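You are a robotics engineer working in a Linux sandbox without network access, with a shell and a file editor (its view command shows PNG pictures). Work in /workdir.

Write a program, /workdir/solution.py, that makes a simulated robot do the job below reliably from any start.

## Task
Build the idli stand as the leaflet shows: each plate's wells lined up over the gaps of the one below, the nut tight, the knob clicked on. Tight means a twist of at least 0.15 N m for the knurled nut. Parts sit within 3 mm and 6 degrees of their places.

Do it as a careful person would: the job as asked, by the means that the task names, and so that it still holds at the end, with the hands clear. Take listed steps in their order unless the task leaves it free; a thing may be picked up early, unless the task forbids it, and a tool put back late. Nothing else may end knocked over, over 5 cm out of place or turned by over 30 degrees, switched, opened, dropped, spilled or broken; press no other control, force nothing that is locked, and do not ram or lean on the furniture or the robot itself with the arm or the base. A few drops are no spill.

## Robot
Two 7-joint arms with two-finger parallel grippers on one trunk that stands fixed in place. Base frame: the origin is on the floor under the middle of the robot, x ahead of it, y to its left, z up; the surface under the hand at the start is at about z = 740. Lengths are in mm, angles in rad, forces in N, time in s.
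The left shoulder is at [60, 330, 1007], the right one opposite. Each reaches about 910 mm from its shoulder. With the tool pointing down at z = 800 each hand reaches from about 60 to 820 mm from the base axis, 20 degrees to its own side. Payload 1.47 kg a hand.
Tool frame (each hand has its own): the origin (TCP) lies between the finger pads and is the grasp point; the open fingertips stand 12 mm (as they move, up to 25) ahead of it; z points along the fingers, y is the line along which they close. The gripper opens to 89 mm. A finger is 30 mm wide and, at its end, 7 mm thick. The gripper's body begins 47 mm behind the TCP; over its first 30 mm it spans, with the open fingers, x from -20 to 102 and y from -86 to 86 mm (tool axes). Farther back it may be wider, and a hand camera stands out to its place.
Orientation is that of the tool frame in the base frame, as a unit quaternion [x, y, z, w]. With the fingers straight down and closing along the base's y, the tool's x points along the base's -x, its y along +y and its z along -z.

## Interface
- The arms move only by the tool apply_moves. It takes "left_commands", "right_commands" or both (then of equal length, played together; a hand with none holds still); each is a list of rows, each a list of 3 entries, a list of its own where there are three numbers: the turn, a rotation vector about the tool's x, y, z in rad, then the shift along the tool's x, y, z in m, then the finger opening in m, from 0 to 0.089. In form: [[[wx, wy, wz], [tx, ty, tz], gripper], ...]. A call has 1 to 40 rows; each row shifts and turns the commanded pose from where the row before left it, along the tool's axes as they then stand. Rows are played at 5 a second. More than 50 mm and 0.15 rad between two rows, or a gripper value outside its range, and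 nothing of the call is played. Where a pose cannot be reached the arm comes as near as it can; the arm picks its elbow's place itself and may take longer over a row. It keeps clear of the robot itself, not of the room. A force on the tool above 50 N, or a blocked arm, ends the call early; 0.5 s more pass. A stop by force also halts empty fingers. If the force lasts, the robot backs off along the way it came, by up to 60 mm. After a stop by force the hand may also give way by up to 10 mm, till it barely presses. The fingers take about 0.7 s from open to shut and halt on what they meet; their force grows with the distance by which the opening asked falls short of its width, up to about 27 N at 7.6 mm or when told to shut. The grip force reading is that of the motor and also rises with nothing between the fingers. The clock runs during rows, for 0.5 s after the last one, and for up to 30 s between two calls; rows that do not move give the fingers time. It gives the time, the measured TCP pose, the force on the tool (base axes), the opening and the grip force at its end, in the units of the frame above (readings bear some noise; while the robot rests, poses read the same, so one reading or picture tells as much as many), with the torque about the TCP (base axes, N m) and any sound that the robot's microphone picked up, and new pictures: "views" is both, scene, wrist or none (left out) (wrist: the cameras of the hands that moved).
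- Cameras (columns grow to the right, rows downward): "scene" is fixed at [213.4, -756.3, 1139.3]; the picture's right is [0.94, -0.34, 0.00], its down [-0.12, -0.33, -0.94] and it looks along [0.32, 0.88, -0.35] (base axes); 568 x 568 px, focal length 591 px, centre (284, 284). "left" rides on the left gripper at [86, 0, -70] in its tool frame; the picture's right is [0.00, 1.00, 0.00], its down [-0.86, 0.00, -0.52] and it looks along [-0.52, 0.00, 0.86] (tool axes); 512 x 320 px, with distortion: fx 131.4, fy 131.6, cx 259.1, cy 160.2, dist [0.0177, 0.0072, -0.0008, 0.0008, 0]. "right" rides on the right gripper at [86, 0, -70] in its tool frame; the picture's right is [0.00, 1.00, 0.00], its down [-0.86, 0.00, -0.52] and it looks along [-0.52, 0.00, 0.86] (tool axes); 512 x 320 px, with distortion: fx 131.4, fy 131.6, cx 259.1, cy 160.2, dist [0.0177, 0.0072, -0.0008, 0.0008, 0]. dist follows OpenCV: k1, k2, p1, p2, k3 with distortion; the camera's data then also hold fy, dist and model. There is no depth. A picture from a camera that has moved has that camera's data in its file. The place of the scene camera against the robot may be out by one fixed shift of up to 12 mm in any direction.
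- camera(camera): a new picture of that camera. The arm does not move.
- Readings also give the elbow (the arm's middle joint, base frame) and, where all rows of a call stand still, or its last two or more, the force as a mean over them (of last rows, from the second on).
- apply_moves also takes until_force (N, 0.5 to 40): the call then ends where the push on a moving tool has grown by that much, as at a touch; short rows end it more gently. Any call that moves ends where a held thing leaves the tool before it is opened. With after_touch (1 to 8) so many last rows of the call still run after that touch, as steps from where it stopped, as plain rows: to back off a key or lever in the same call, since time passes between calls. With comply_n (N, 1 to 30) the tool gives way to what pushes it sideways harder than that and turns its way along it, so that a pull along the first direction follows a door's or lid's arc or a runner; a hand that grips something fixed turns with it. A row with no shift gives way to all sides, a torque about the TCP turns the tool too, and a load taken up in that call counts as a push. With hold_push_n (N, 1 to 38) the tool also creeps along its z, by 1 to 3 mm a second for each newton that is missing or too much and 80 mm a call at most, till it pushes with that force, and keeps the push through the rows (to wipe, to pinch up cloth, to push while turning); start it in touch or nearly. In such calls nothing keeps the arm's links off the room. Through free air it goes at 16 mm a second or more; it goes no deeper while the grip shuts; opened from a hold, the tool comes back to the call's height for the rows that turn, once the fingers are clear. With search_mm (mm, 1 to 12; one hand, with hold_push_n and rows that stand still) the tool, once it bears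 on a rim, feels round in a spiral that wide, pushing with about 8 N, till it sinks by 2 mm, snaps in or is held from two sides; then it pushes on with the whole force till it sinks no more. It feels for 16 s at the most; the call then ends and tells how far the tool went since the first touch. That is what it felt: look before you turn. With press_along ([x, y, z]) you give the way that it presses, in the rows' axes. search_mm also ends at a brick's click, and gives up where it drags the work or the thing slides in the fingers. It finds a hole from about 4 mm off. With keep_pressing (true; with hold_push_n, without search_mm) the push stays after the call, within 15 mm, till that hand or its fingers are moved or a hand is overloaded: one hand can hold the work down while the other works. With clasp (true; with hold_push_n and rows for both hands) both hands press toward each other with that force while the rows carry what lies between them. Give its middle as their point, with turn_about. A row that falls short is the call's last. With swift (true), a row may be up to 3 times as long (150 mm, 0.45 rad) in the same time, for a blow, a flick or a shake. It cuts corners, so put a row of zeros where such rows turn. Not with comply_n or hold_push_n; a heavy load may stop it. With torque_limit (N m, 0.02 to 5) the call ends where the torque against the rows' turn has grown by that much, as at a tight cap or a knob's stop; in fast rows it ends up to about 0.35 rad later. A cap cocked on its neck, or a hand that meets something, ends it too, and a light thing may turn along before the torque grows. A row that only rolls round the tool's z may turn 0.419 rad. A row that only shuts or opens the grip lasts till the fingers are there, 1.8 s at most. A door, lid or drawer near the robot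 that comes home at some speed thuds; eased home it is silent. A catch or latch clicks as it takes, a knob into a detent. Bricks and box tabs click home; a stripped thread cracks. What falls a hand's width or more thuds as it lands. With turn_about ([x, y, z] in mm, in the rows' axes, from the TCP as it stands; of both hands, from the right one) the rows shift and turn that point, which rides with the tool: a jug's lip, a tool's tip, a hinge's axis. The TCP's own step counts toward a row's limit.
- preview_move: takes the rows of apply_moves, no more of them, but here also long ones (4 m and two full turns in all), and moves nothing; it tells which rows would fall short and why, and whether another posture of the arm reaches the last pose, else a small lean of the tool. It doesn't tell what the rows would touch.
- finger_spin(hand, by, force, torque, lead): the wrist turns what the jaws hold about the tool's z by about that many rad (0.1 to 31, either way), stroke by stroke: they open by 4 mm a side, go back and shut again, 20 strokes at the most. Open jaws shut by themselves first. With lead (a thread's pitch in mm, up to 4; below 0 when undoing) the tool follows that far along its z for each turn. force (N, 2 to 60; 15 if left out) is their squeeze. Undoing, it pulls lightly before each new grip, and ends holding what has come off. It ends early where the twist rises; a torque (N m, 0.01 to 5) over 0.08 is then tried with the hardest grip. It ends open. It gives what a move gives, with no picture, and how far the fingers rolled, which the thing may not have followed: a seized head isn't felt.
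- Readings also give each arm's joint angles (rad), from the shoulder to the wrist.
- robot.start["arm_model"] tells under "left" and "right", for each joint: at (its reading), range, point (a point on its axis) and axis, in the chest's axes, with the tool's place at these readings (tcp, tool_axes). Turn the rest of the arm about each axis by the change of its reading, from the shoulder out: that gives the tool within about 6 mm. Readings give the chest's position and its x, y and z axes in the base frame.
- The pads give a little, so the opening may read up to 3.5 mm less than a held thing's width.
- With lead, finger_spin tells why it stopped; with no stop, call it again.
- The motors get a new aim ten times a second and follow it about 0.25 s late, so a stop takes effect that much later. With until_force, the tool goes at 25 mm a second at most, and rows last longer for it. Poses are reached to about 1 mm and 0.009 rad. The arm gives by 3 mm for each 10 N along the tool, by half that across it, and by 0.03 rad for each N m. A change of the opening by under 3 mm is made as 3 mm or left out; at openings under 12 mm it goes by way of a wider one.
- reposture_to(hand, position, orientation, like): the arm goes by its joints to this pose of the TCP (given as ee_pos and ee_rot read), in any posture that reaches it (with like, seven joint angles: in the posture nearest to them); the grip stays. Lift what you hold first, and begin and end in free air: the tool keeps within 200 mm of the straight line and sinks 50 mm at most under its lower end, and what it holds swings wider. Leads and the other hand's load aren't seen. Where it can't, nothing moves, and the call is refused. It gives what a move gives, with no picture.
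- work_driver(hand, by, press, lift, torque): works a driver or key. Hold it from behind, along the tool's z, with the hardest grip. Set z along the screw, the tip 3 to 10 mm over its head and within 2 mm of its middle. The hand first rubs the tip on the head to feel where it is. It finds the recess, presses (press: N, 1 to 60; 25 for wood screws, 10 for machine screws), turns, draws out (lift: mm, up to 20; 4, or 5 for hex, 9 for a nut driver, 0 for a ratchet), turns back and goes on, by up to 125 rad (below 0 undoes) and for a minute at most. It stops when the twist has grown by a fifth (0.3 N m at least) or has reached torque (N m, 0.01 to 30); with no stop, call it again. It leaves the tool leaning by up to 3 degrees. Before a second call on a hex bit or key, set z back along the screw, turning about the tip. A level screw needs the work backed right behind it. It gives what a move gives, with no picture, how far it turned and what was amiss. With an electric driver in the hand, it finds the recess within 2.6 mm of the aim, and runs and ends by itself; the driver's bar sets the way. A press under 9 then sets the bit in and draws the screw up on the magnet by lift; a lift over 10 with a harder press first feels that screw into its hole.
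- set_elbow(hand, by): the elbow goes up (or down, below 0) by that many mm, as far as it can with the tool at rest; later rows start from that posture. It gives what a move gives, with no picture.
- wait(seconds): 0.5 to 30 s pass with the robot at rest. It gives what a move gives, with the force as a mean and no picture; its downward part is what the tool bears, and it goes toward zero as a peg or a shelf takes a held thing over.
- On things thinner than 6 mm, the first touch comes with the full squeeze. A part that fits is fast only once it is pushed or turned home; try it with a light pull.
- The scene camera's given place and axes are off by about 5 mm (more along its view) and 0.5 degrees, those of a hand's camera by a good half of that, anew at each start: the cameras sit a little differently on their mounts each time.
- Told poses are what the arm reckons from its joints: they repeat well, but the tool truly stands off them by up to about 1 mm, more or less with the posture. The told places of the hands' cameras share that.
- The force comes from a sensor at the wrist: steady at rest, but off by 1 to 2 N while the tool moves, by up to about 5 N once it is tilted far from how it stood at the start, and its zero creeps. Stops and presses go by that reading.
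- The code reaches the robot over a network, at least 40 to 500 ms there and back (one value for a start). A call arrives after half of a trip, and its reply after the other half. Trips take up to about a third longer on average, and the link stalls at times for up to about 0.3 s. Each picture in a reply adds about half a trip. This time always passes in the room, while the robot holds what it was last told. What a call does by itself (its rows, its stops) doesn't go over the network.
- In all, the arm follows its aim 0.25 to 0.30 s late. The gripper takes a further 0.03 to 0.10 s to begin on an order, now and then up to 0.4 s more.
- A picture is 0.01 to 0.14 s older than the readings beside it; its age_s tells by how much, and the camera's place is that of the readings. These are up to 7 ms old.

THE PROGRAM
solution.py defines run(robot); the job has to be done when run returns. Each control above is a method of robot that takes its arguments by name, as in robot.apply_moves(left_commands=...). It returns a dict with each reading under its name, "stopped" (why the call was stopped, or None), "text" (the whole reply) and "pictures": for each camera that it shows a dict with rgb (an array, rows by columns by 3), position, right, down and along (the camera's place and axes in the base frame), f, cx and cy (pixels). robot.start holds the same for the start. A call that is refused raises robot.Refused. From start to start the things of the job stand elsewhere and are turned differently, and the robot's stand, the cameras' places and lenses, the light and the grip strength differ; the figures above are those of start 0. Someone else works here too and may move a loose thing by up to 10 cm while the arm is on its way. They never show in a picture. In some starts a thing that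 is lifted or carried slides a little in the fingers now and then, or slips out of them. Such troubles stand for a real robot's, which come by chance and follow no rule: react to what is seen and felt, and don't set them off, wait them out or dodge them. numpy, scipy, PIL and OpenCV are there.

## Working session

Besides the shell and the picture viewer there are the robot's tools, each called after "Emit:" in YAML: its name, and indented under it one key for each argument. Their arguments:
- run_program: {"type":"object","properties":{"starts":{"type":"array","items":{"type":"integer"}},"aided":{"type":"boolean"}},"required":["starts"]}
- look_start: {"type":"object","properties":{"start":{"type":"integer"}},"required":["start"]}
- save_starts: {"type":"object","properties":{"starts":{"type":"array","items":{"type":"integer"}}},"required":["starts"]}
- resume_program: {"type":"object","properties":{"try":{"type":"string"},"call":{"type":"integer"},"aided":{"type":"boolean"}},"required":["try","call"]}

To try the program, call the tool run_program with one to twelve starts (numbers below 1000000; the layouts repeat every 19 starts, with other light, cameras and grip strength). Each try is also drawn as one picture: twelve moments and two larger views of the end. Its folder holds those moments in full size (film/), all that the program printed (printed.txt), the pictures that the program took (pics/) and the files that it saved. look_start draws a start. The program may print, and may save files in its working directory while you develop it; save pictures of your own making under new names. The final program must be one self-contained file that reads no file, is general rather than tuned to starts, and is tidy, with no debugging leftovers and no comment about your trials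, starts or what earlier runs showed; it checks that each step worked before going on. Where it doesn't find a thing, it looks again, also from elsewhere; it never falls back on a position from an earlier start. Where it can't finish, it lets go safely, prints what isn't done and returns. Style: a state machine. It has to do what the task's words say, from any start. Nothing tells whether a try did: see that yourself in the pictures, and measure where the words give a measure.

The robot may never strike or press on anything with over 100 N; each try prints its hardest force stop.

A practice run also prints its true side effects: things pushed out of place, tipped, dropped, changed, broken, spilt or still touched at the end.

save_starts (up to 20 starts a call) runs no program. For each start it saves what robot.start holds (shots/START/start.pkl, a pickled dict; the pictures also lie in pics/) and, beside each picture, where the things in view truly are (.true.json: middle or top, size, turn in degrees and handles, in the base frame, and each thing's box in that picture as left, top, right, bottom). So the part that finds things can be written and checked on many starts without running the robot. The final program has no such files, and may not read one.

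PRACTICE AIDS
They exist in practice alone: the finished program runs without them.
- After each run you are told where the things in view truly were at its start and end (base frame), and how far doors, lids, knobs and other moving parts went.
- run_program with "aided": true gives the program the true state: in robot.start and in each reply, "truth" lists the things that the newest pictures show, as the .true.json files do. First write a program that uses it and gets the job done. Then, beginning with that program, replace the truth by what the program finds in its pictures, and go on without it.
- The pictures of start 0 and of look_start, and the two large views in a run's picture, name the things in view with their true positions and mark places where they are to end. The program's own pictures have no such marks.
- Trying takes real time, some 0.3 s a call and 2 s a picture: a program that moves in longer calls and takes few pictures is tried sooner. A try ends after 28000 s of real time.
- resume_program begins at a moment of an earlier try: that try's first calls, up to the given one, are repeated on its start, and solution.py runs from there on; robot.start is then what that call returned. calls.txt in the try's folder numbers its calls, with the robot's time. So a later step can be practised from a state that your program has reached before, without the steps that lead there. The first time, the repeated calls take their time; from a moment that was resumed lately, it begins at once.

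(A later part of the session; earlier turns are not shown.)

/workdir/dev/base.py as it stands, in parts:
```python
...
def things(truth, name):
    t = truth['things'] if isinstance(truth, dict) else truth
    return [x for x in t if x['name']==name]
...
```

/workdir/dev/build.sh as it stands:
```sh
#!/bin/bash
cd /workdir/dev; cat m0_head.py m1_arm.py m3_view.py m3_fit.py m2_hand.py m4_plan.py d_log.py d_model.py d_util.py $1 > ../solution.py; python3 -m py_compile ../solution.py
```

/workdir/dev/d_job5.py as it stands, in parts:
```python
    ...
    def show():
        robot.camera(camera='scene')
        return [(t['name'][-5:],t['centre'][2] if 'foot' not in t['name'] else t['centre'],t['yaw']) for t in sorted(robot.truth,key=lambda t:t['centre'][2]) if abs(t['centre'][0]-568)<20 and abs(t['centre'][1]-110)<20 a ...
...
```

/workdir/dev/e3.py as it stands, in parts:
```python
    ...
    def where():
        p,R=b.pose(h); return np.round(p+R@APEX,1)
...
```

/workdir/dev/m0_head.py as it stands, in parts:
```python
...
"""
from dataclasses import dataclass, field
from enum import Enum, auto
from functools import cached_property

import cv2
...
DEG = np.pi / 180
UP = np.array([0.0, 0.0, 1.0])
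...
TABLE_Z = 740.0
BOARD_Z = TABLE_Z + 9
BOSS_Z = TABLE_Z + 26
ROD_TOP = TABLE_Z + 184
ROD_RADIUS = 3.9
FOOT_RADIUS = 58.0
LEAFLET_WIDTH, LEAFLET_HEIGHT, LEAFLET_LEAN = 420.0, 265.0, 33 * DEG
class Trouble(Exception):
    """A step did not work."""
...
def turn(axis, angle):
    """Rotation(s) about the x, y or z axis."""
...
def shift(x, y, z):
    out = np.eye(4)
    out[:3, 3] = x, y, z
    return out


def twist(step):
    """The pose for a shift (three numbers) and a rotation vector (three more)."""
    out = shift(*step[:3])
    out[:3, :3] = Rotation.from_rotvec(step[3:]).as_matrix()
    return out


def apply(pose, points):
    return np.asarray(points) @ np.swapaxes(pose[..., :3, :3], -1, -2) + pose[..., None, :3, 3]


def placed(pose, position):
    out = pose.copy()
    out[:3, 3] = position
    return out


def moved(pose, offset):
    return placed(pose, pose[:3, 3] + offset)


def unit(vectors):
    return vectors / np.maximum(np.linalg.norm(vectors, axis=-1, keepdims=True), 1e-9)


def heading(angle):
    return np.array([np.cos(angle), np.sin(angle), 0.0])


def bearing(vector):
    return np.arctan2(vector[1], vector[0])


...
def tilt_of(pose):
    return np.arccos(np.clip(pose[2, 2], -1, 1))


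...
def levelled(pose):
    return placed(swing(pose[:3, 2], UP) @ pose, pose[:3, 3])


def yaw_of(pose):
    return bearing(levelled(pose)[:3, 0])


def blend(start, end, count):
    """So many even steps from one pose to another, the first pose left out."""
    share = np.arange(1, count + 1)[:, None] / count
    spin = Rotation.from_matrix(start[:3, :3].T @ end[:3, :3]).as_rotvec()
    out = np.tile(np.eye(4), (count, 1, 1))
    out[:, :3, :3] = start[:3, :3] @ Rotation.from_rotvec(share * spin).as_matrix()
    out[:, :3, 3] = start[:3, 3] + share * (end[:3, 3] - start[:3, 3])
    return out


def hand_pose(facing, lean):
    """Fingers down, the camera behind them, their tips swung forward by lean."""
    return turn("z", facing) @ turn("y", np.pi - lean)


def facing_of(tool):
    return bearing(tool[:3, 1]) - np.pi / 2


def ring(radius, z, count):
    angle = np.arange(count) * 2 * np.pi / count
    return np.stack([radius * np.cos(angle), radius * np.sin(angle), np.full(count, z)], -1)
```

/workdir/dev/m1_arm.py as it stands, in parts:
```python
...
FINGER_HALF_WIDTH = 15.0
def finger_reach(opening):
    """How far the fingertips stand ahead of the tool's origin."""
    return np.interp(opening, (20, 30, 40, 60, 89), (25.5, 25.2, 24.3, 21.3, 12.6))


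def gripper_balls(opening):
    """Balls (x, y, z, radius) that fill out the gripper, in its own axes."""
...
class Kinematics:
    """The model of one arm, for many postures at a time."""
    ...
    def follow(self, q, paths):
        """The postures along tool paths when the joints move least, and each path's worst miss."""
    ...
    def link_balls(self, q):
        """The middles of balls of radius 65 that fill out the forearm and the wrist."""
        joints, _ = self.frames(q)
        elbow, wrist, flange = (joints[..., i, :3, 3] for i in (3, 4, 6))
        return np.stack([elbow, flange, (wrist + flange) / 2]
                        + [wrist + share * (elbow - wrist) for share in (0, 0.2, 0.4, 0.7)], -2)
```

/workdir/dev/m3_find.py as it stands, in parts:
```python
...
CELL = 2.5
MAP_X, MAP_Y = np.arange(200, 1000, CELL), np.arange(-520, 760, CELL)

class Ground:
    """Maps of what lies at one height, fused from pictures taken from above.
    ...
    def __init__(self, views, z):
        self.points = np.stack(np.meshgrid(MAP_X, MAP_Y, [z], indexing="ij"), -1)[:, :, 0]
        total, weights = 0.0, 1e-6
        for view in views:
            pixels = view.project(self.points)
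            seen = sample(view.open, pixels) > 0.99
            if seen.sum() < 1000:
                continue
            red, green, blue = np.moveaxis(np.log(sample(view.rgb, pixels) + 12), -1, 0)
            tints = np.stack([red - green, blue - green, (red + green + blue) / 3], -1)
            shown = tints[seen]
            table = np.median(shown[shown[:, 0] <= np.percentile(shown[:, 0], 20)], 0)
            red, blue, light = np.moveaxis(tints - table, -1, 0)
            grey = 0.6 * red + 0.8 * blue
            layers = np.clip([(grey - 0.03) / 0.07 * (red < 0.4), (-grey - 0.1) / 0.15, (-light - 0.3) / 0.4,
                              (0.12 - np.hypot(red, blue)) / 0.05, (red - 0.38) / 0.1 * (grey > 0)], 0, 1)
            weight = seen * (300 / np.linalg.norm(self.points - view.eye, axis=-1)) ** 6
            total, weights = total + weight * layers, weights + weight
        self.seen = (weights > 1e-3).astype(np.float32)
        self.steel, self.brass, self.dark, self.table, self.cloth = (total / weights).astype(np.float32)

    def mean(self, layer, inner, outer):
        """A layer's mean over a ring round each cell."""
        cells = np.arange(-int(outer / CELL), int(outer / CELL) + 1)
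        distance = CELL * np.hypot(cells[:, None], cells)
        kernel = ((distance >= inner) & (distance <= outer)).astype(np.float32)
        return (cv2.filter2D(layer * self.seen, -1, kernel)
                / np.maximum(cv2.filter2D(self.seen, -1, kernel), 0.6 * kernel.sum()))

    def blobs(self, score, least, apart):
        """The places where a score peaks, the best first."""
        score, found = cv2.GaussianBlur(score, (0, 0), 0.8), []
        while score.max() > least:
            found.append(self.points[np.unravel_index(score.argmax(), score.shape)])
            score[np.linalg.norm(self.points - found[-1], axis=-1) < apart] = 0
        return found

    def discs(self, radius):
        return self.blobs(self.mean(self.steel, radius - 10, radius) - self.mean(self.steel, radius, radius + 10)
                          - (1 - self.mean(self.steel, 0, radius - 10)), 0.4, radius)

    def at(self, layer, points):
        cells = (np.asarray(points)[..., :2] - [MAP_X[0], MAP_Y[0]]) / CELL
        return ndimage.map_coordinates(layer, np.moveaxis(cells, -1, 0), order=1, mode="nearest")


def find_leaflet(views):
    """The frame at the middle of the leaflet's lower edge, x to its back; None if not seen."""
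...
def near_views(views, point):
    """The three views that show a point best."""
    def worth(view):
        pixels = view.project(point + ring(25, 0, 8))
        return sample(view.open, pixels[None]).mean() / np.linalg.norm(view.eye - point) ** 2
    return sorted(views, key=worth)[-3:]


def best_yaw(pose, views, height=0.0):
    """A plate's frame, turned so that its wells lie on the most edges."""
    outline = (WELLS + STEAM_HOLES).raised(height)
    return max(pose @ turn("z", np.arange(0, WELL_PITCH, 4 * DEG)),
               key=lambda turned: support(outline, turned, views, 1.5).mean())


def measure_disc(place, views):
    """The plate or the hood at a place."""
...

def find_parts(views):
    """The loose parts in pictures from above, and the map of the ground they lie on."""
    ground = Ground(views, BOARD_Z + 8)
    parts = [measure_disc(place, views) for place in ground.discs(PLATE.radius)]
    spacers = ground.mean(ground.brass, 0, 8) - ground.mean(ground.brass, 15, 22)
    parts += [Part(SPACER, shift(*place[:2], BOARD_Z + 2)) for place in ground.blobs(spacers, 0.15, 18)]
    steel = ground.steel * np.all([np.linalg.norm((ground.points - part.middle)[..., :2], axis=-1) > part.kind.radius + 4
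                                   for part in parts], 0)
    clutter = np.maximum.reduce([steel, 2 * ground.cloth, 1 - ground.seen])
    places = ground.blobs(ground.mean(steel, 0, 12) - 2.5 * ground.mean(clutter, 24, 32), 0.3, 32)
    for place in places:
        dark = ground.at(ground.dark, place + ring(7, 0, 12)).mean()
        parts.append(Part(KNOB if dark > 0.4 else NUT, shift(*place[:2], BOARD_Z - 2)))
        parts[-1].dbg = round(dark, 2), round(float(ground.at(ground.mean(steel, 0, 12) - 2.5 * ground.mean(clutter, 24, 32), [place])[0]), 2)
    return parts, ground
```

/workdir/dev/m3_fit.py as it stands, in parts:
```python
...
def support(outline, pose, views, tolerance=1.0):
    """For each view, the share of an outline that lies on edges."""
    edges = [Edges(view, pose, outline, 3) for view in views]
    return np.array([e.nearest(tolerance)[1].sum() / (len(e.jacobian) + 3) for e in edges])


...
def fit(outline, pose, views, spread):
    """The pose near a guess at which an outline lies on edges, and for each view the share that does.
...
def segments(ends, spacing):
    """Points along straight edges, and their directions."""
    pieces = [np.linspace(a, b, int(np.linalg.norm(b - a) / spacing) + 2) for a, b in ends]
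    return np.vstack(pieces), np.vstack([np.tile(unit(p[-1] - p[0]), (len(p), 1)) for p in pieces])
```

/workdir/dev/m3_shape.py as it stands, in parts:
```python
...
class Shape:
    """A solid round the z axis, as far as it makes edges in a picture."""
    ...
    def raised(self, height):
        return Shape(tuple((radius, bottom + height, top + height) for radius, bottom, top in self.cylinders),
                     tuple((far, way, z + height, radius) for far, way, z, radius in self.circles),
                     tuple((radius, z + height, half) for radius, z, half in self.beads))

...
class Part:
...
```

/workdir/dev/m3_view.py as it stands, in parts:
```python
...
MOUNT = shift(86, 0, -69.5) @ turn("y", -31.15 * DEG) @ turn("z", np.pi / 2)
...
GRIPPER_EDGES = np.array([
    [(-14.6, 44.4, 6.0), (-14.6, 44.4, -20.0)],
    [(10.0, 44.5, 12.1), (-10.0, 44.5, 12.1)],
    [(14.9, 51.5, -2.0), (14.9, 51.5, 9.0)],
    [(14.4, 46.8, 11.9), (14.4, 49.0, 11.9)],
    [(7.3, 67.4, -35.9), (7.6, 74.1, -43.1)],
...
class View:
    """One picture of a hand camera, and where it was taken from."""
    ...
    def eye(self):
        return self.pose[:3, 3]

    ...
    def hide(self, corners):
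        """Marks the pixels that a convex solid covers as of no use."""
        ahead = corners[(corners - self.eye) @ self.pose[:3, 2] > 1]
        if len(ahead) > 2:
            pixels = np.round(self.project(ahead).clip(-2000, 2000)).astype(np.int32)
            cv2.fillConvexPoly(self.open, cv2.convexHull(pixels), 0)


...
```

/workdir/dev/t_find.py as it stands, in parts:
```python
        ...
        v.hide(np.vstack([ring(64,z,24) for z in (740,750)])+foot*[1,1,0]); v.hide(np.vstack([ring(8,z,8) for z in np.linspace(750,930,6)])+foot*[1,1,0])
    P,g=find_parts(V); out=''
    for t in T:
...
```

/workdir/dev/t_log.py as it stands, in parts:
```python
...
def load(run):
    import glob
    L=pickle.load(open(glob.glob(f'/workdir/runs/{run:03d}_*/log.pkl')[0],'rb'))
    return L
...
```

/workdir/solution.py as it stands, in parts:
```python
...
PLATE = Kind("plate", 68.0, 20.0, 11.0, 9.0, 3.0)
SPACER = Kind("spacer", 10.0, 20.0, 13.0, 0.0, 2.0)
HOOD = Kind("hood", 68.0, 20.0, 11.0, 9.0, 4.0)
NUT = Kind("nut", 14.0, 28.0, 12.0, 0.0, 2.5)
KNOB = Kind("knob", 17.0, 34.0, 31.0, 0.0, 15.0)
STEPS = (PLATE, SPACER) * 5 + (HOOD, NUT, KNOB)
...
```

```bash
cd /workdir/dev; cat > m2_hand.py <<'E'


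class Arm:
    """One arm of the robot: its moves and its newest readings."""

    def __init__(self, robot, side):
        self.robot, self.side = robot, side
        self.model = Kinematics(robot.start, side)
        self.reply = robot.start
        self.aim = self.pose
        self.gap = 89.0
        self.mount = MOUNT
        self.parked = False
        self.rod_offset = -0.5      # how far beyond the place where its camera sees it the rod is met

    def read(self, name):
        return np.array(self.reply[f"{self.side}_{name}"], float)

    @property
    def pose(self):
        out = shift(*self.read("ee_pos"))
        out[:3, :3] = Rotation.from_quat(self.read("ee_rot")).as_matrix()
        return out

    @property
    def joints(self):
        return self.read("joint angles")

    @property
    def opening(self):
        return float(self.read("opening"))

    def holds(self, kind):
        return self.gap == 0 and -5 < self.opening - kind.width < 3

    def view(self):
        picture = self.reply["pictures"][self.side]
        axes = np.transpose([picture[axis] for axis in ("right", "down", "along")])
        camera = np.eye(4)
        camera[:3, :3] = Rotation.from_matrix(axes).as_matrix()
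        return View(picture, placed(camera @ np.linalg.inv(MOUNT), self.read("ee_pos")), self.mount, self.opening)

    def play(self, poses, **options):
        """Sends the tool through these poses, one row each; tells whether nothing stopped it."""
        poses = list(poses)
        while poses:
            batch, poses, rows = poses[:40], poses[40:], []
            for pose in batch:
                step, self.aim = np.linalg.inv(self.aim) @ pose, pose
                rows.append([Rotation.from_matrix(step[:3, :3]).as_rotvec().tolist(),
                             (step[:3, 3] / 1000).tolist(), self.gap / 1000])
            extra = {key: value for key, value in options.items() if key != "views" or not poses}
            self.reply = self.robot.apply_moves(**{f"{self.side}_commands": rows}, **extra)
            if self.reply["stopped"]:
                self.aim = self.pose
                return False
        return True

    def steps(self, keys, stride):
        poses, last = [], self.aim
        for key in keys:
            distance, angle = apart(last, key)
            poses += list(blend(last, key, int(max(distance / stride, angle / 0.11)) + 1))
            last = key
        return poses

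    def move(self, *keys, stride=25.0, **options):
        """A move through free air."""
        for _ in range(2):
            poses = self.steps(keys, stride)
            if not self.play(poses + [poses[-1]] * 2, **options):
                raise Trouble(f"the {self.side} arm was stopped: {self.reply['stopped']}")
            distance, angle = apart(self.pose, self.aim)
            if distance < 3 and angle < 0.025:
                return
            self.aim, keys = self.pose, keys[-1:]
        raise Trouble(f"the {self.side} arm fell short")

    def look(self, *keys, stride=25.0):
        self.move(*(keys or [self.aim]), stride=stride, views="wrist")
        if self.side not in self.reply["pictures"]:
            self.reply["pictures"] = self.robot.camera(camera=self.side)["pictures"]
        return self.view()

    def home_in(self, goal):
        """Comes down to a pose in three steps, making up for the arm's sideways error after each."""
        error = np.zeros(3)
        for height, stride, gain in ((6, 10, 1.0), (3, 2, 1.0), (0, 2, 0.5)):
            self.move(moved(goal, height * UP - error), stride=stride)
            error += gain * (self.pose - goal)[:3, 3] * [1, 1, 0]
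        return moved(goal, -error)

    def feel(self, goal, force, stride):
        """A slow move that ends at a touch; tells whether there was one."""
        return not self.play(self.steps([goal], stride), until_force=force)

    def grip(self, gap):
        self.gap = gap
        self.play([self.aim] * 2)

    def spin(self, **options):
        self.reply = self.robot.finger_spin(hand=self.side, **options)
        self.aim, self.gap = self.pose, self.opening

    def reposture(self, q):
        """Goes to a posture along the straight line between the joint angles."""
        start = self.joints
        pieces = int(np.abs(q - start).max() / 1.0) + 1
        for share in np.arange(1, pieces + 1) / pieces:
            like = start + share * (q - start)
            pose = self.model.frames(like)[1]
            self.reply = self.robot.reposture_to(
                hand=self.side, position=pose[:3, 3].tolist(),
                orientation=Rotation.from_matrix(pose[:3, :3]).as_quat().tolist(), like=like.tolist())
            self.aim, self.parked = pose, False
            if self.reply["stopped"]:
                self.aim = self.pose
                raise Trouble(f"the {self.side} arm was stopped: {self.reply['stopped']}")
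E
python3 - <<'E'
s=open('m0_head.py').read()
s=s.replace('''def blend(start''','''def apart(one, other):
    """The distance and the angle between two poses."""
    change = np.linalg.inv(one) @ other
    return np.linalg.norm(change[:3, 3]), Rotation.from_matrix(change[:3, :3]).magnitude()


def blend(start''')
s=s.replace("from dataclasses import dataclass, field\nfrom enum import Enum, auto\nfrom functools import cached_property\n","from copy import copy\nfrom dataclasses import dataclass, field\nfrom enum import Enum, auto\n")
open('m0_head.py','w').write(s)
s=open('m3_fit.py').read()
s+='''

def calibrate(views):
    """A camera's true seat on the gripper, from the edges of the open fingers in its pictures."""
    views = [copy(view) for view in views]
    for view in views:
        view.pose, view.open = MOUNT, np.pad(np.ones_like(view.open)[2:-2, 2:-2], 2)
    edges = segments(apply(np.linalg.inv(MOUNT), np.vstack([GRIPPER_EDGES, GRIPPER_EDGES * [1, -1, 1]])), 1.0)
    seen_at, _ = fit(lambda eye: edges, MOUNT, views, [1.8, 1.8, 3.6, 0.004, 0.004, 0.004])
    return MOUNT @ np.linalg.inv(seen_at) @ MOUNT
'''
open('m3_fit.py','w').write(s)

s=open('m3_find.py').read()
s=s.replace("MAP_X, MAP_Y = np.arange(200, 1000, CELL), np.arange(-520, 760, CELL)","MAP_X, MAP_Y = np.arange(200, 970, CELL), np.arange(-500, 760, CELL)")
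s=s.replace('''            layers = np.clip([(grey - 0.03) / 0.07 * (red < 0.4), (-grey - 0.1) / 0.15, (-light - 0.3) / 0.4,
                              (0.12 - np.hypot(red, blue)) / 0.05, (red - 0.38) / 0.1 * (grey > 0)], 0, 1)
            weight = seen * (300 / np.linalg.norm(self.points - view.eye, axis=-1)) ** 6
            total, weights = total + weight * layers, weights + weight
        self.seen = (weights > 1e-3).astype(np.float32)
        self.steel, self.brass, self.dark, self.table, self.cloth = (total / weights).astype(np.float32)
''','''            layers = np.clip([(grey - 0.03) / 0.07 * (red < 0.4), (-grey - 0.1) / 0.15, (-light - 0.3) / 0.4,
                              (red - blue - 0.3) / 0.1 * (np.abs(grey) < 0.14), (red - 0.38) / 0.1 * (grey > 0)], 0, 1)
            rays = np.moveaxis(self.points - view.eye, -1, 0)
            weight = seen * (300 / np.linalg.norm(rays, axis=0)) ** 6
            total, weights = total + weight * np.vstack([layers, rays / rays[2]]), weights + weight
        self.seen = (weights > 1e-3).astype(np.float32)
        self.steel, self.brass, self.dark, wood, self.cloth, *self.sight = (total / weights).astype(np.float32)
        self.floor = np.where(self.mean(wood, 0, 8) > 0.45, BOARD_Z, TABLE_Z)
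''')
s=s.replace('''        return ndimage.map_coordinates(layer, np.moveaxis(cells, -1, 0), order=1, mode="nearest")
''','''        return ndimage.map_coordinates(layer, np.moveaxis(cells, -1, 0), order=0, mode="nearest")

    def standing(self, kind, place):
        """A small part that shows at a place of the map, upright on the table or on a board."""
        floor = np.median(self.at(self.floor, place + ring(kind.radius + 10, 0, 15)))
        sight = np.array([self.at(layer, [place])[0] for layer in self.sight])
        middle = place + sight * (floor + 0.65 * kind.length - place[2])
        return Part(kind, shift(*middle[:2], floor))
''')
s=s.replace("found.append(self.points[np.unravel_index(score.argmax(), score.shape)])","found.append(self.points[np.unravel_index(score.argmax(), score.shape)])")
a=s.index("def find_parts")
s=s[:a]+'''def find_parts(ground, views, wanted):
    """The loose parts in pictures from above."""
    parts = [measure_disc(place, views) for place in ground.discs(PLATE.radius)]
    spacers = ground.mean(ground.brass, 0, 8) - ground.mean(ground.brass, 15, 22)
    parts += [ground.standing(SPACER, place) for place in ground.blobs(spacers, 0.15, 18)]
    steel = ground.steel.copy()
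    for part in parts:
        steel[np.linalg.norm((ground.points - part.middle)[..., :2], axis=-1) < part.kind.radius + 4] = 0
    clutter = np.maximum.reduce([steel, 2 * ground.cloth, 1 - ground.seen])
    places = ground.blobs(ground.mean(steel, 0, 12) - 2.5 * ground.mean(clutter, 24, 32), 0.35, 32)
    places = places[:(NUT in wanted) + (KNOB in wanted)]
    darkness = [ground.at(ground.dark, place + ring(7, 0, 12)).mean() for place in places]
    return parts + [ground.standing(KNOB if NUT not in wanted or dark >= max(darkness + [0.15]) else NUT, place)
                    for place, dark in zip(places, darkness)]


def about_middle(kind, rotation):
    return shift(0, 0, kind.length / 2) @ rotation @ shift(0, 0, -kind.length / 2)


def measure_part(part, views):
    """A part's pose from close pictures, and the share of its outline that each of them shows."""
    kind = part.kind
    if kind.hang:
        pose, _ = fit(kind.shape, part.pose, views, [3, 3, 4, 0.05, 0.05, 0.03 * (kind is PLATE)])
        return fit(kind.shape, pose, views, [1.5, 1.5, 2, 0.03, 0.03, 0.02 * (kind is PLATE)])
    if part.measured:
        return fit(kind.shape, part.pose, views, [2, 2, 2, *[0.05 * (tilt_of(part.pose) > 0)] * 2, 0])
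    upright, _ = fit(kind.shape, levelled(part.pose), views, [5, 5, 4, 0, 0, 0])
    fits = [fit(kind.shape, upright, views, [2, 2, 2, 0, 0, 0])]
    for tilt, count in ((16, 6), (40, 8), (65, 10), (90, 12)):
        for way in np.arange(count) * 2 * np.pi / count:
            tipped = upright @ about_middle(kind, turn("z", way) @ turn("y", tilt * DEG))
            fits.append(fit(kind.shape, tipped, views, [2, 2, 2, 0.12, 0.12, 0]))
    pose, shown = max(fits, key=lambda found: found[1].mean())
    return (pose, shown) if tilt_of(pose) > 8 * DEG and shown.mean() > fits[0][1].mean() + 0.03 else fits[0]


def measure_held(kind, expected, view):
    """Where a part lies in the fingers: where it is expected, unless the picture speaks against that."""
    twist_spread = 0.05 * (kind is PLATE)
    steady = fit(kind.shape, expected, [view], [0, 0, 0.7, 0, 0, twist_spread])
    closing = expected[:3, :3].T @ view.tool[:3, 1]
    sideways = 3.0 if kind is PLATE else 0.3
    slid = max((fit(kind.shape, expected @ about_middle(kind, twist(np.r_[0, 0, 0, angle * DEG * closing])), [view],
                    [3, sideways, 3, 0.02 * sideways, 0.08, twist_spread]) for angle in (-24, -12, 0, 12, 24)),
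               key=lambda found: found[1][0])
    return slid if slid[1][0] > steady[1][0] + 0.15 else steady
'''
open('m3_find.py','w').write(s)
s=open('t_find.py').read()
s=s.replace("P,g=find_parts(V)","P=find_parts(Ground(V,757),V,STEPS)")
open('t_find.py','w').write(s)
E
cat > m4_plan.py <<'E'


# ------------------------------------------------------------------------------------- world

class World:
    """What is known of the table."""

    def __init__(self):
        self.parts = []             # the loose ones
        self.stack = []             # the kinds that are on the rod
        self.spots = []             # flat places that discs have left
        self.stand = None           # its frame at z = 0, turned as the top plate is
        self.leaflet = self.ground = None
        self.nut_tight = False

    @property
    def seat_z(self):
        return BOSS_Z + sum(kind.length for kind in self.stack)

    def rest_z(self, kind):
        """Where the next part comes to rest on the rod."""
        return {NUT: THREAD_START_Z, KNOB: KNOB_REST_Z}.get(kind, self.seat_z)

    def stand_shape(self):
        """The rod and what lies on it from the top disc up, with the origin at seat_z."""
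        shape, z = Shape(), 0.0
        for kind in reversed(self.stack):
            z -= kind.length
            loose = kind is KNOB or kind is NUT and not self.nut_tight
            shape += kind.shape.raised(self.rest_z(kind) - self.seat_z if loose else z)
            if kind.hang:
                break
        if KNOB not in self.stack:
            shape += Shape(((ROD_RADIUS, 0.0, ROD_TOP - 2 - self.seat_z),))
        return shape if self.stack else shape + FOOT.raised(-BOSS_Z)

    @property
    def wells_height(self):
        """The top plate's height above seat_z, or None where no plate shows."""
        if self.stack and HOOD not in self.stack:
            return -PLATE.length - SPACER.length * (self.stack[-1] is SPACER)
        return None

    def measure_stand(self, guess, views, spread):
        """The stand's frame near a guess, and the share of its outline that the pictures show."""
        shape, pose, wells = self.stand_shape(), guess @ shift(0, 0, self.seat_z), self.wells_height
        pose, shown = fit(shape, pose, views, [spread, spread, 1.5, 0, 0, 0.03 * (wells is not None)])
        if wells is not None:
            pose, shown = fit(shape, best_yaw(pose, views, wells), views, [1.5, 1.5, 1, 0, 0, 0.04])
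        return placed(pose, pose[:3, 3] * [1, 1, 0]), shown.mean()

    def find_stand(self, views):
        """The stand's frame in pictures from above, or None."""
        heights = [BOSS_Z + sum(kind.length for kind in self.stack[:i]) - 8 * (top is HOOD)
                   for i, top in enumerate(self.stack) if top.hang]
        places = Ground(views, heights[-1]).discs(PLATE.radius) if heights else \
            Ground(views, TABLE_Z + 4).discs(FOOT_RADIUS)
        rod = Shape(((ROD_RADIUS, self.seat_z, ROD_TOP - 2),)).raised(-ROD_TOP)
        best = 0.3, None
        for place in places:
            close = near_views(views, place)
            stand, shown = self.measure_stand(shift(*place[:2], 0), close, 3)
            shown = min(shown, 0.15 + support(rod, stand @ shift(0, 0, ROD_TOP), close).mean())
            best = max(best, (shown, stand), key=lambda found: found[0])
        return best[1]

    def update(self, views):
        """Takes in pictures from above."""
        leaflet = find_leaflet(views)
        self.leaflet = self.leaflet if leaflet is None else leaflet
        if self.leaflet is not None:
            sheet = [(up * np.tan(LEAFLET_LEAN) - 6, along * (LEAFLET_WIDTH + 20), up)
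                     for up in np.linspace(-3, LEAFLET_HEIGHT, 8) for along in np.linspace(-0.5, 0.5, 8)]
            for view in views:
                view.hide(apply(self.leaflet, sheet))
        self.stand = self.find_stand(views)
        if self.stand is not None:
            radius, top = (PLATE.radius + 4, self.seat_z - 8) if self.stack else (FOOT_RADIUS + 6, TABLE_Z + 10)
            for view in views:
                view.hide(apply(self.stand, np.vstack([ring(radius, z, 24) for z in (TABLE_Z, top)])))
                view.hide(apply(self.stand, np.vstack([ring(16, z, 8) for z in np.linspace(top, ROD_TOP, 6)])))
        self.ground = Ground(views, BOARD_Z + 8)
        before, self.parts = self.parts, find_parts(self.ground, views, STEPS[len(self.stack):])
        for part in self.parts:
            for old in before:
                if old.kind is part.kind and np.linalg.norm((old.middle - part.middle)[:2]) < 15:
                    part.blocked = old.blocked

    def stand_pillars(self):
        if self.stand is None:
            return [(550, 100, 300, ROD_TOP + 20)]
        x, y = self.stand[:2, 3]
        disc_z = self.seat_z - sum(kind.length for kind in self.stack[-1:]) + 1
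        top = (KNOB.radius, ROD_TOP + 20) if KNOB in self.stack else (ROD_RADIUS + 1, ROD_TOP)
        if self.stack and self.stack[-1].hang:
            return [(x, y, PLATE.radius + 1, disc_z), (x, y, 10, self.seat_z), (x, y, *top)]
        return [(x, y, PLATE.radius + 1, disc_z - 9), (x, y, 12, self.seat_z), (x, y, *top)]

    def pillars(self, but=None):
        return [pillar for part in self.parts if part is not but for pillar in part.pillars()]

    def clearance(self, points, radii, pillars):
        """The least gap between balls and the leaflet or the pillars, for each set of balls."""
        gap = np.full(points.shape[:-1], 100.0)
        for x, y, radius, top in pillars:
            gap = np.minimum(gap, np.maximum(np.hypot(points[..., 0] - x, points[..., 1] - y) - radius,
                                             points[..., 2] - top))
        if self.leaflet is not None:
            back, along, up = np.moveaxis(apply(np.linalg.inv(self.leaflet), points), -1, 0)
            gap = np.minimum(gap, np.maximum.reduce([
                up * np.sin(LEAFLET_LEAN) - back * np.cos(LEAFLET_LEAN),
                np.abs(along) - LEAFLET_WIDTH / 2 - 10, up - LEAFLET_HEIGHT]) - 4)
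        return (gap - radii).min(-1)


# ---------------------------------------------------------------------------------- planning

TRAVEL_Z = 1030.0
HOVER = 62.0                # of a held part above the rod's top
PLAY = 14.0                 # how much wider than a part the fingers open
FACINGS = np.arange(24) * 15 * DEG
LYING = 60 * DEG
TOO_COSTLY = 2.2


def crowding(gap, wanted):
    """0 with the wanted gap to spare, 1 at a touch."""
    return np.clip(1 - gap / wanted, 0, 3) ** 2


def fingers(kind, lean, depth, lift):
    """The tool in a part's frame, with the far corner of the fingertips so deep beyond its axis."""
    tip_rise = 2 * FINGER_HALF_WIDTH * abs(np.sin(lean))
    rise = np.clip(depth * np.tan(lean), -tip_rise, tip_rise)
    return (shift(depth, 0, kind.grip_z + 0.75 + lift + rise) @ hand_pose(0, lean)
            @ shift(FINGER_HALF_WIDTH, 0, -finger_reach(kind.width)))


def grasps(part, for_rod):
    """Ways to take a part: its frame, the tool in that frame, and a cost."""
    kind, tilt = part.kind, tilt_of(part.pose)
    styles = [(37, 23, 0, 0.0)]
    if tilt > 30 * DEG:
        styles += [(lean, depth, 2.5, 0.2 + abs(lean - 37) / 80)
                   for lean in (30, 37, 45, 53) + (() if for_rod else (70, 90)) for depth in (kind.radius - 2, 15)]
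    elif not for_rod:
        styles += [(0, 15, 0, 0.1), (-37, 1, 0, 0.0), (-50, 1, 0, 0.1)]
    elif not kind.hang:
        styles += [(37, 23, 2, 0.1)]
    poses = [part.pose]
    if tilt > LYING and kind in (SPACER, NUT):
        poses.append(part.pose @ about_middle(kind, turn("x", np.pi)))
    for pose in poses:
        downhill = bearing(-pose[2, :3])
        for facing in FACINGS[:1] if tilt > LYING else FACINGS:
            for lean, depth, lift, cost in styles:
                tool = fingers(kind, lean * DEG, depth, lift)
                if kind is PLATE:
                    yield pose, turn("z", facing) @ tool, cost
                else:
                    yield pose @ turn("z", downhill + facing), tool, cost


def sideways(tool):
    return unit(tool[:3, 1] * [1, 1, 0])


def entry_above(pose, shoulder):
    """The pose at travelling height from which the hand comes down."""
    out = (pose[:3, 3] - shoulder) * [1, 1, 0]
    return placed(pose, shoulder * [1, 1, 0] + TRAVEL_Z * UP + out * np.clip(600 / np.linalg.norm(out), 0.75, 1))


def looks_before(grasp):
    """The poses from which a part is looked at on the way down to it."""
    return [moved(grasp, across * sideways(grasp) + height * UP) for across, height in ((40, 80), (-40, 80), (0, 30))]


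@dataclass
class Goal:
    """Where a part is to be put: on the rod, or with its lowest point on a flat spot."""
    kind: Kind
    position: np.ndarray
    yaws: np.ndarray
    on_rod: bool

    def frames(self, frame):
        """The poses in which a part, taken in this one, may end."""
        rest = frame if tilt_of(frame) > LYING and not self.on_rod else levelled(frame)
        height = 0.0 if self.on_rod else rest[2, 3] - Part(self.kind, rest).lowest
        return [placed(turn("z", yaw - yaw_of(rest)) @ rest, self.position + height * UP) for yaw in self.yaws]

    def way_down(self, tool, shoulder):
        """The poses that lead to the tool's last one; over the rod, the second and third are looks at it."""
        if not self.on_rod:
            return [entry_above(tool, shoulder), moved(tool, 80 * UP), moved(tool, 20 * UP), tool]
        top, side = moved(tool, (ROD_TOP - self.position[2]) * UP), 40 * sideways(tool)
        eyes = HOVER * UP + 15 * heading(facing_of(tool)) if self.kind.hang else 24 * UP
        return [moved(top, HOVER * UP + side), moved(top, eyes + side), moved(top, eyes - side), top, tool]


@dataclass
class Pick:
    """A plan to take a part."""
    arm: Arm
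    part: Part
    hold: np.ndarray        # the part's frame in the tool's axes
    grasp: np.ndarray
    entry: np.ndarray       # the posture at the start of the way down
    goal: Goal
    cost: float


class Planner:
    """Chooses grasps, postures and paths that stay in reach and clear of things."""

    def __init__(self, world, arms):
        self.world, self.arms = world, arms
        self.columns = [(*arm.model.shoulder[:2], 70, arm.model.shoulder[2] + 60) for arm in arms]

    def room(self, poses, opening, pillars):
        """The gripper's least gap to things in some poses."""
        balls = gripper_balls(opening)
        return self.world.clearance(apply(np.array(poses), balls[:, :3]), balls[:, 3], pillars + self.columns).min()

    def floor_cost(self, tool, opening):
        balls = gripper_balls(opening)
        points = apply(tool, balls[:, :3])
        under = points[:, 2] - balls[:, 3] - self.world.ground.at(self.world.ground.floor, points)
        return crowding(under, np.where(balls[:, 3] < 10, 2, 10)).max()

    def postures(self, arm, path):
        """For the first pose of a path, postures from which the arm can follow it: (cost, posture)."""
        ends = arm.model.postures(path[-1], 3)
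        if not ends:
            return []
        back = np.concatenate([blend(a, b, int(apart(a, b)[0] / 90) + 1) for a, b in zip(path[::-1], path[-2::-1])])
        track, miss = arm.model.follow(np.array(ends), np.array([np.vstack([[path[-1]], back])] * len(ends)))
        strain = arm.model.strain(track)
        links = arm.model.link_balls(track)
        gap = np.minimum(self.world.clearance(links, 65, self.world.stand_pillars()), links[..., 2].min(-1) - 830)
        costs = strain.max(1) + 0.3 * strain.mean(1) + crowding(gap.min(1), 25)
        return [(cost, q) for cost, q, off in zip(costs, track[:, -1], miss) if off < 0.004 and cost < 1.4]

    def placings(self, arm, part, frame, hold, goal, known):
        """Ways to bring a held part down to a goal: (cost, first posture, last pose of the tool)."""
        found = []
        for end in goal.frames(frame):
            tool = end @ np.linalg.inv(hold)
            key = (arm.side, *np.rint(tool[:3, :3] * 50).flat, *np.rint(tool[:3, 3]))
            if key not in known:
                path, opening = goal.way_down(tool, arm.model.shoulder), part.kind.width + PLAY / 2
                cost = (self.floor_cost(tool, opening)
                        + crowding(self.room(path[1:], opening, self.world.pillars(but=part)), 8)
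                        + crowding(self.room(path[1:], opening, self.world.stand_pillars()), 2 if goal.on_rod else 15))
                known[key] = [(cost + extra, q, tool) for extra, q in self.postures(arm, path)] if cost < 1 else []
            found += known[key]
        return found

    def grasp_cost(self, part, grasp):
        """What a grasp costs for coming near the table or the things round the part."""
        opening, loose = part.kind.width + PLAY, self.world.pillars(but=part)
        cost = sum(0.7 * (np.cos(facing_of(grasp) - facing) ** 2 > 0.7) for facing in part.blocked)
        if not part.kind.hang and 0 < tilt_of(part.pose) < 30 * DEG:
            loose.append((*(part.middle - 14 * unit(part.pose[:3, 2] * [1, 1, 0]))[:2], 7, part.lowest + 9))
        path = looks_before(grasp) + [grasp]
        return (cost + self.floor_cost(grasp, opening) + crowding(self.room(path, opening, loose), 5)
                + crowding(self.room(path, opening, self.world.stand_pillars()), 20))

    def pick(self, arm, part, goal, known):
        """The best way for this arm to take a part to a goal, or None."""
        best = None
        for frame, tool, cost in grasps(part, goal.on_rod):
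            grasp, hold = frame @ tool, np.linalg.inv(tool)
            cost += self.grasp_cost(part, grasp)
            if cost > (best.cost if best else TOO_COSTLY):
                continue
            looks = looks_before(grasp)
            for extra, entry in self.postures(arm, [entry_above(looks[0], arm.model.shoulder), *looks, grasp]):
                for more, q, _ in self.placings(arm, part, frame, hold, goal, known):
                    total = cost + extra + more + 0.08 * np.abs(q - entry).max()
                    if total < (best.cost if best else TOO_COSTLY):
                        best = Pick(arm, part, hold, grasp, entry, goal, total)
        return best

    def rod_goal(self, kind):
        world = self.world
        yaws = FACINGS
        if kind is PLATE and world.stack:
            yaws = yaw_of(world.stand) + (np.arange(3) + 0.5) * WELL_PITCH
        return Goal(kind, world.stand[:3, 3] + world.rest_z(kind) * UP, yaws, True)

    def spot_goals(self, part):
        """The free spots, those nearest to the robot's middle first."""
        spots = [spot for spot in self.world.spots if self.world.clearance(
            spot[None], part.kind.radius + 2 if part.kind.hang else 40,
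            [(x, y, radius, np.inf) for x, y, radius, _ in self.world.pillars(but=part) + self.world.stand_pillars()]) > -6]
        return [Goal(part.kind, spot, FACINGS, False) for spot in sorted(spots, key=lambda spot: np.hypot(*spot[:2]))]

    def best_pick(self, parts, goal, busy=None):
        """The best way for either arm to take one of these parts to a goal, or None."""
        def price(pick):
            return pick.cost + 0.1 * (pick.arm is not busy) + 2 * tilt_of(pick.part.pose) * bool(pick.part.kind.hang)

        best, known = None, {}
        pairs = [(arm, part) for arm in self.arms for part in parts]
        for arm, part in sorted(pairs, key=lambda pair: (pair[0] is not busy, np.linalg.norm(pair[1].middle - pair[0].model.shoulder))):
            if np.linalg.norm(part.middle - arm.model.shoulder) < 950 and (best is None or price(best) > 0.3):
                best = min(filter(None, (best, self.pick(arm, part, goal, known))), key=price, default=None)
        return best

    def choose(self, kind, busy):
        """How to go on with a part of this kind: straight to the rod, or first to a handier spot."""
        parts = [part for part in self.world.parts if part.kind is kind]
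        rod = self.rod_goal(kind)
        best = self.best_pick(parts, rod, busy)
        if best and best.cost < 1.2:
            return best
        for part in parts:
            for goal in self.spot_goals(part):
                if np.linalg.norm(goal.position - part.middle) < 30 and tilt_of(part.pose) < LYING:
                    continue
                first = self.best_pick([part], goal, busy)
                if first and (not best or first.cost + 0.5 < best.cost):
                    return first
        return best

    def routes(self, arm, q, load):
        """Lists of postures that lead to one in free air, the roomiest first; load is a set of balls."""
        model, start = arm.model, arm.joints
        pillars, middle, rated = self.world.pillars() + self.world.stand_pillars(), (start + q) / 2, []
        for via in (middle, middle - [0, 0.25, 0, 0, 0, 0, 0], middle - [0, 0.5, 0, 0.3, 0, 0, 0],
                    np.array([middle[0], -0.4, middle[2], 1.9, 0, 1.5, middle[6]])):
            line = np.vstack([np.linspace(start, via, 14), np.linspace(via, q, 14)])
            tool = model.frames(line)[1]
            gap = min(self.room(tool, arm.opening, pillars), tool[:, 2, 3].min() - 870,
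                      self.world.clearance(model.link_balls(line), 65, pillars).min(),
                      self.world.clearance(apply(tool, load[:, :3]), load[:, 3], pillars + self.columns).min(initial=100))
            rated.append((min(gap, 25), [q] if via is middle else [via, q]))
        return [route for gap, route in sorted(rated, key=lambda pair: -pair[0]) if gap > 0]
E
python3 t_find.py 15 | cut -c1-170
```

```text
22 L [174. -32.] -1 F [-5.5 -1.5]     p2/-5/3/-0 s3 p2/-2/1/-0 s3 p3/-1/4/-1 s4 p1/-5/0/-0 s4 p1/-4/1/0 s3 h2/-1/1 n1 k2   3s
24 L [180. -11.] -6 F [-0.5 -1. ]     p1/-3/-0/-0 s3 p1/-4/2/-0 s3 p1/-0/0/-1 s1 p1/-3/4/-0 s0 p1/-2/1/0 s1 h1/-0/0 n0 k1   3s
25 L [173.  42.] 0 F [-2. -1.]     p2/-1/2/-0 s3 p1/-3/2/-0 s1 p2/-3/1/-0 s2 p1/-3/2/-0 s1 p1/-1/3/0 s0 h1/-1/0 n2 k2   3s
27 L [164.  54.] 3 F [-1.5 -1.5]     p1/-3/1/0 s3 p1/-4/1/-0 s0 p0/-2/4/-0 s0 p0/-2/2/-0 s0 p1/-3/2/-0 s2 h1/-0/0 n2 k0   3s
28 L [215.  14.] 3 F [ 0. -1.]     p0/-2/3/-0 s4 p0/-1/3/-0 s1 p1/-4/1/-0 s0 p1/-1/2/0 s1 p1/-1/2/0 s1 h1/1/0 MISSING nut[ 743. -261.  746.] k5 EXTRA [('nut', [985.259598
29 L [146. -62.] -1 F [-3.5 -2.5]     p1/-2/3/0 s1 p1/-1/1/0 s0 p2/-3/2/-1 s2 p0/-2/2/0 s0 p1/-3/1/-0 s0 h1/-1/0 n3 k3   3s
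30 L [195. -24.] 1 F [-2.5 -1. ]     p1/-4/3/0 s1 p2/-3/2/0 s2 p1/-3/1/-0 s2 p1/-3/1/-0 s5 p2/-4/3/-0 s6 h3/-1/1 n2 k3   3s
31 L [150. -79.] 5 F [-2.5  1. ]     p0/-2/0/0 s0 p1/-3/1/-0 s2 p0/-3/1/0 s0 p1/-3/2/0 s0 p1/-2/2/0 s2 h1/-0/0 n0 k1   3s
33 L [164.  42.] -1 F [-3.  0.]     p2/-1/-0/-0 s5 p1/-4/2/-0 s2 p1/-2/1/-0 s0 p1/-3/0/-0 s0 p1/-3/2/-0 s0 h2/-2/1 n3 k1   3s
35 L [134.   4.] 2 F [-0.5 -1. ]     p2/-2/3/0 s3 p2/-2/-0/-0 s3 p3/-1/1/-1 s3 p1/-3/2/-0 s0 p1/-2/1/0 s2 h1/-1/1 n2 k1   3s
36 L [164.   6.] -3 F [-0.5 -2. ] [534.5 453. ]     p0/-3/1/0 s1 p1/-3/3/0 s0 p1/-5/1/0 s0 p2/-4/3/-0 s0 p2/-2/3/0 s2 h2/-0/0 n2 k1   3s
37 L [164.  14.] -2 F [-1.5 -1.5]     p1/-2/2/1 s2 p1/-3/2/-0 s0 p1/-5/1/-0 s1 p1/-3/3/-0 s0 p1/-1/1/0 s2 h1/-0/0 n0 k1   3s
```

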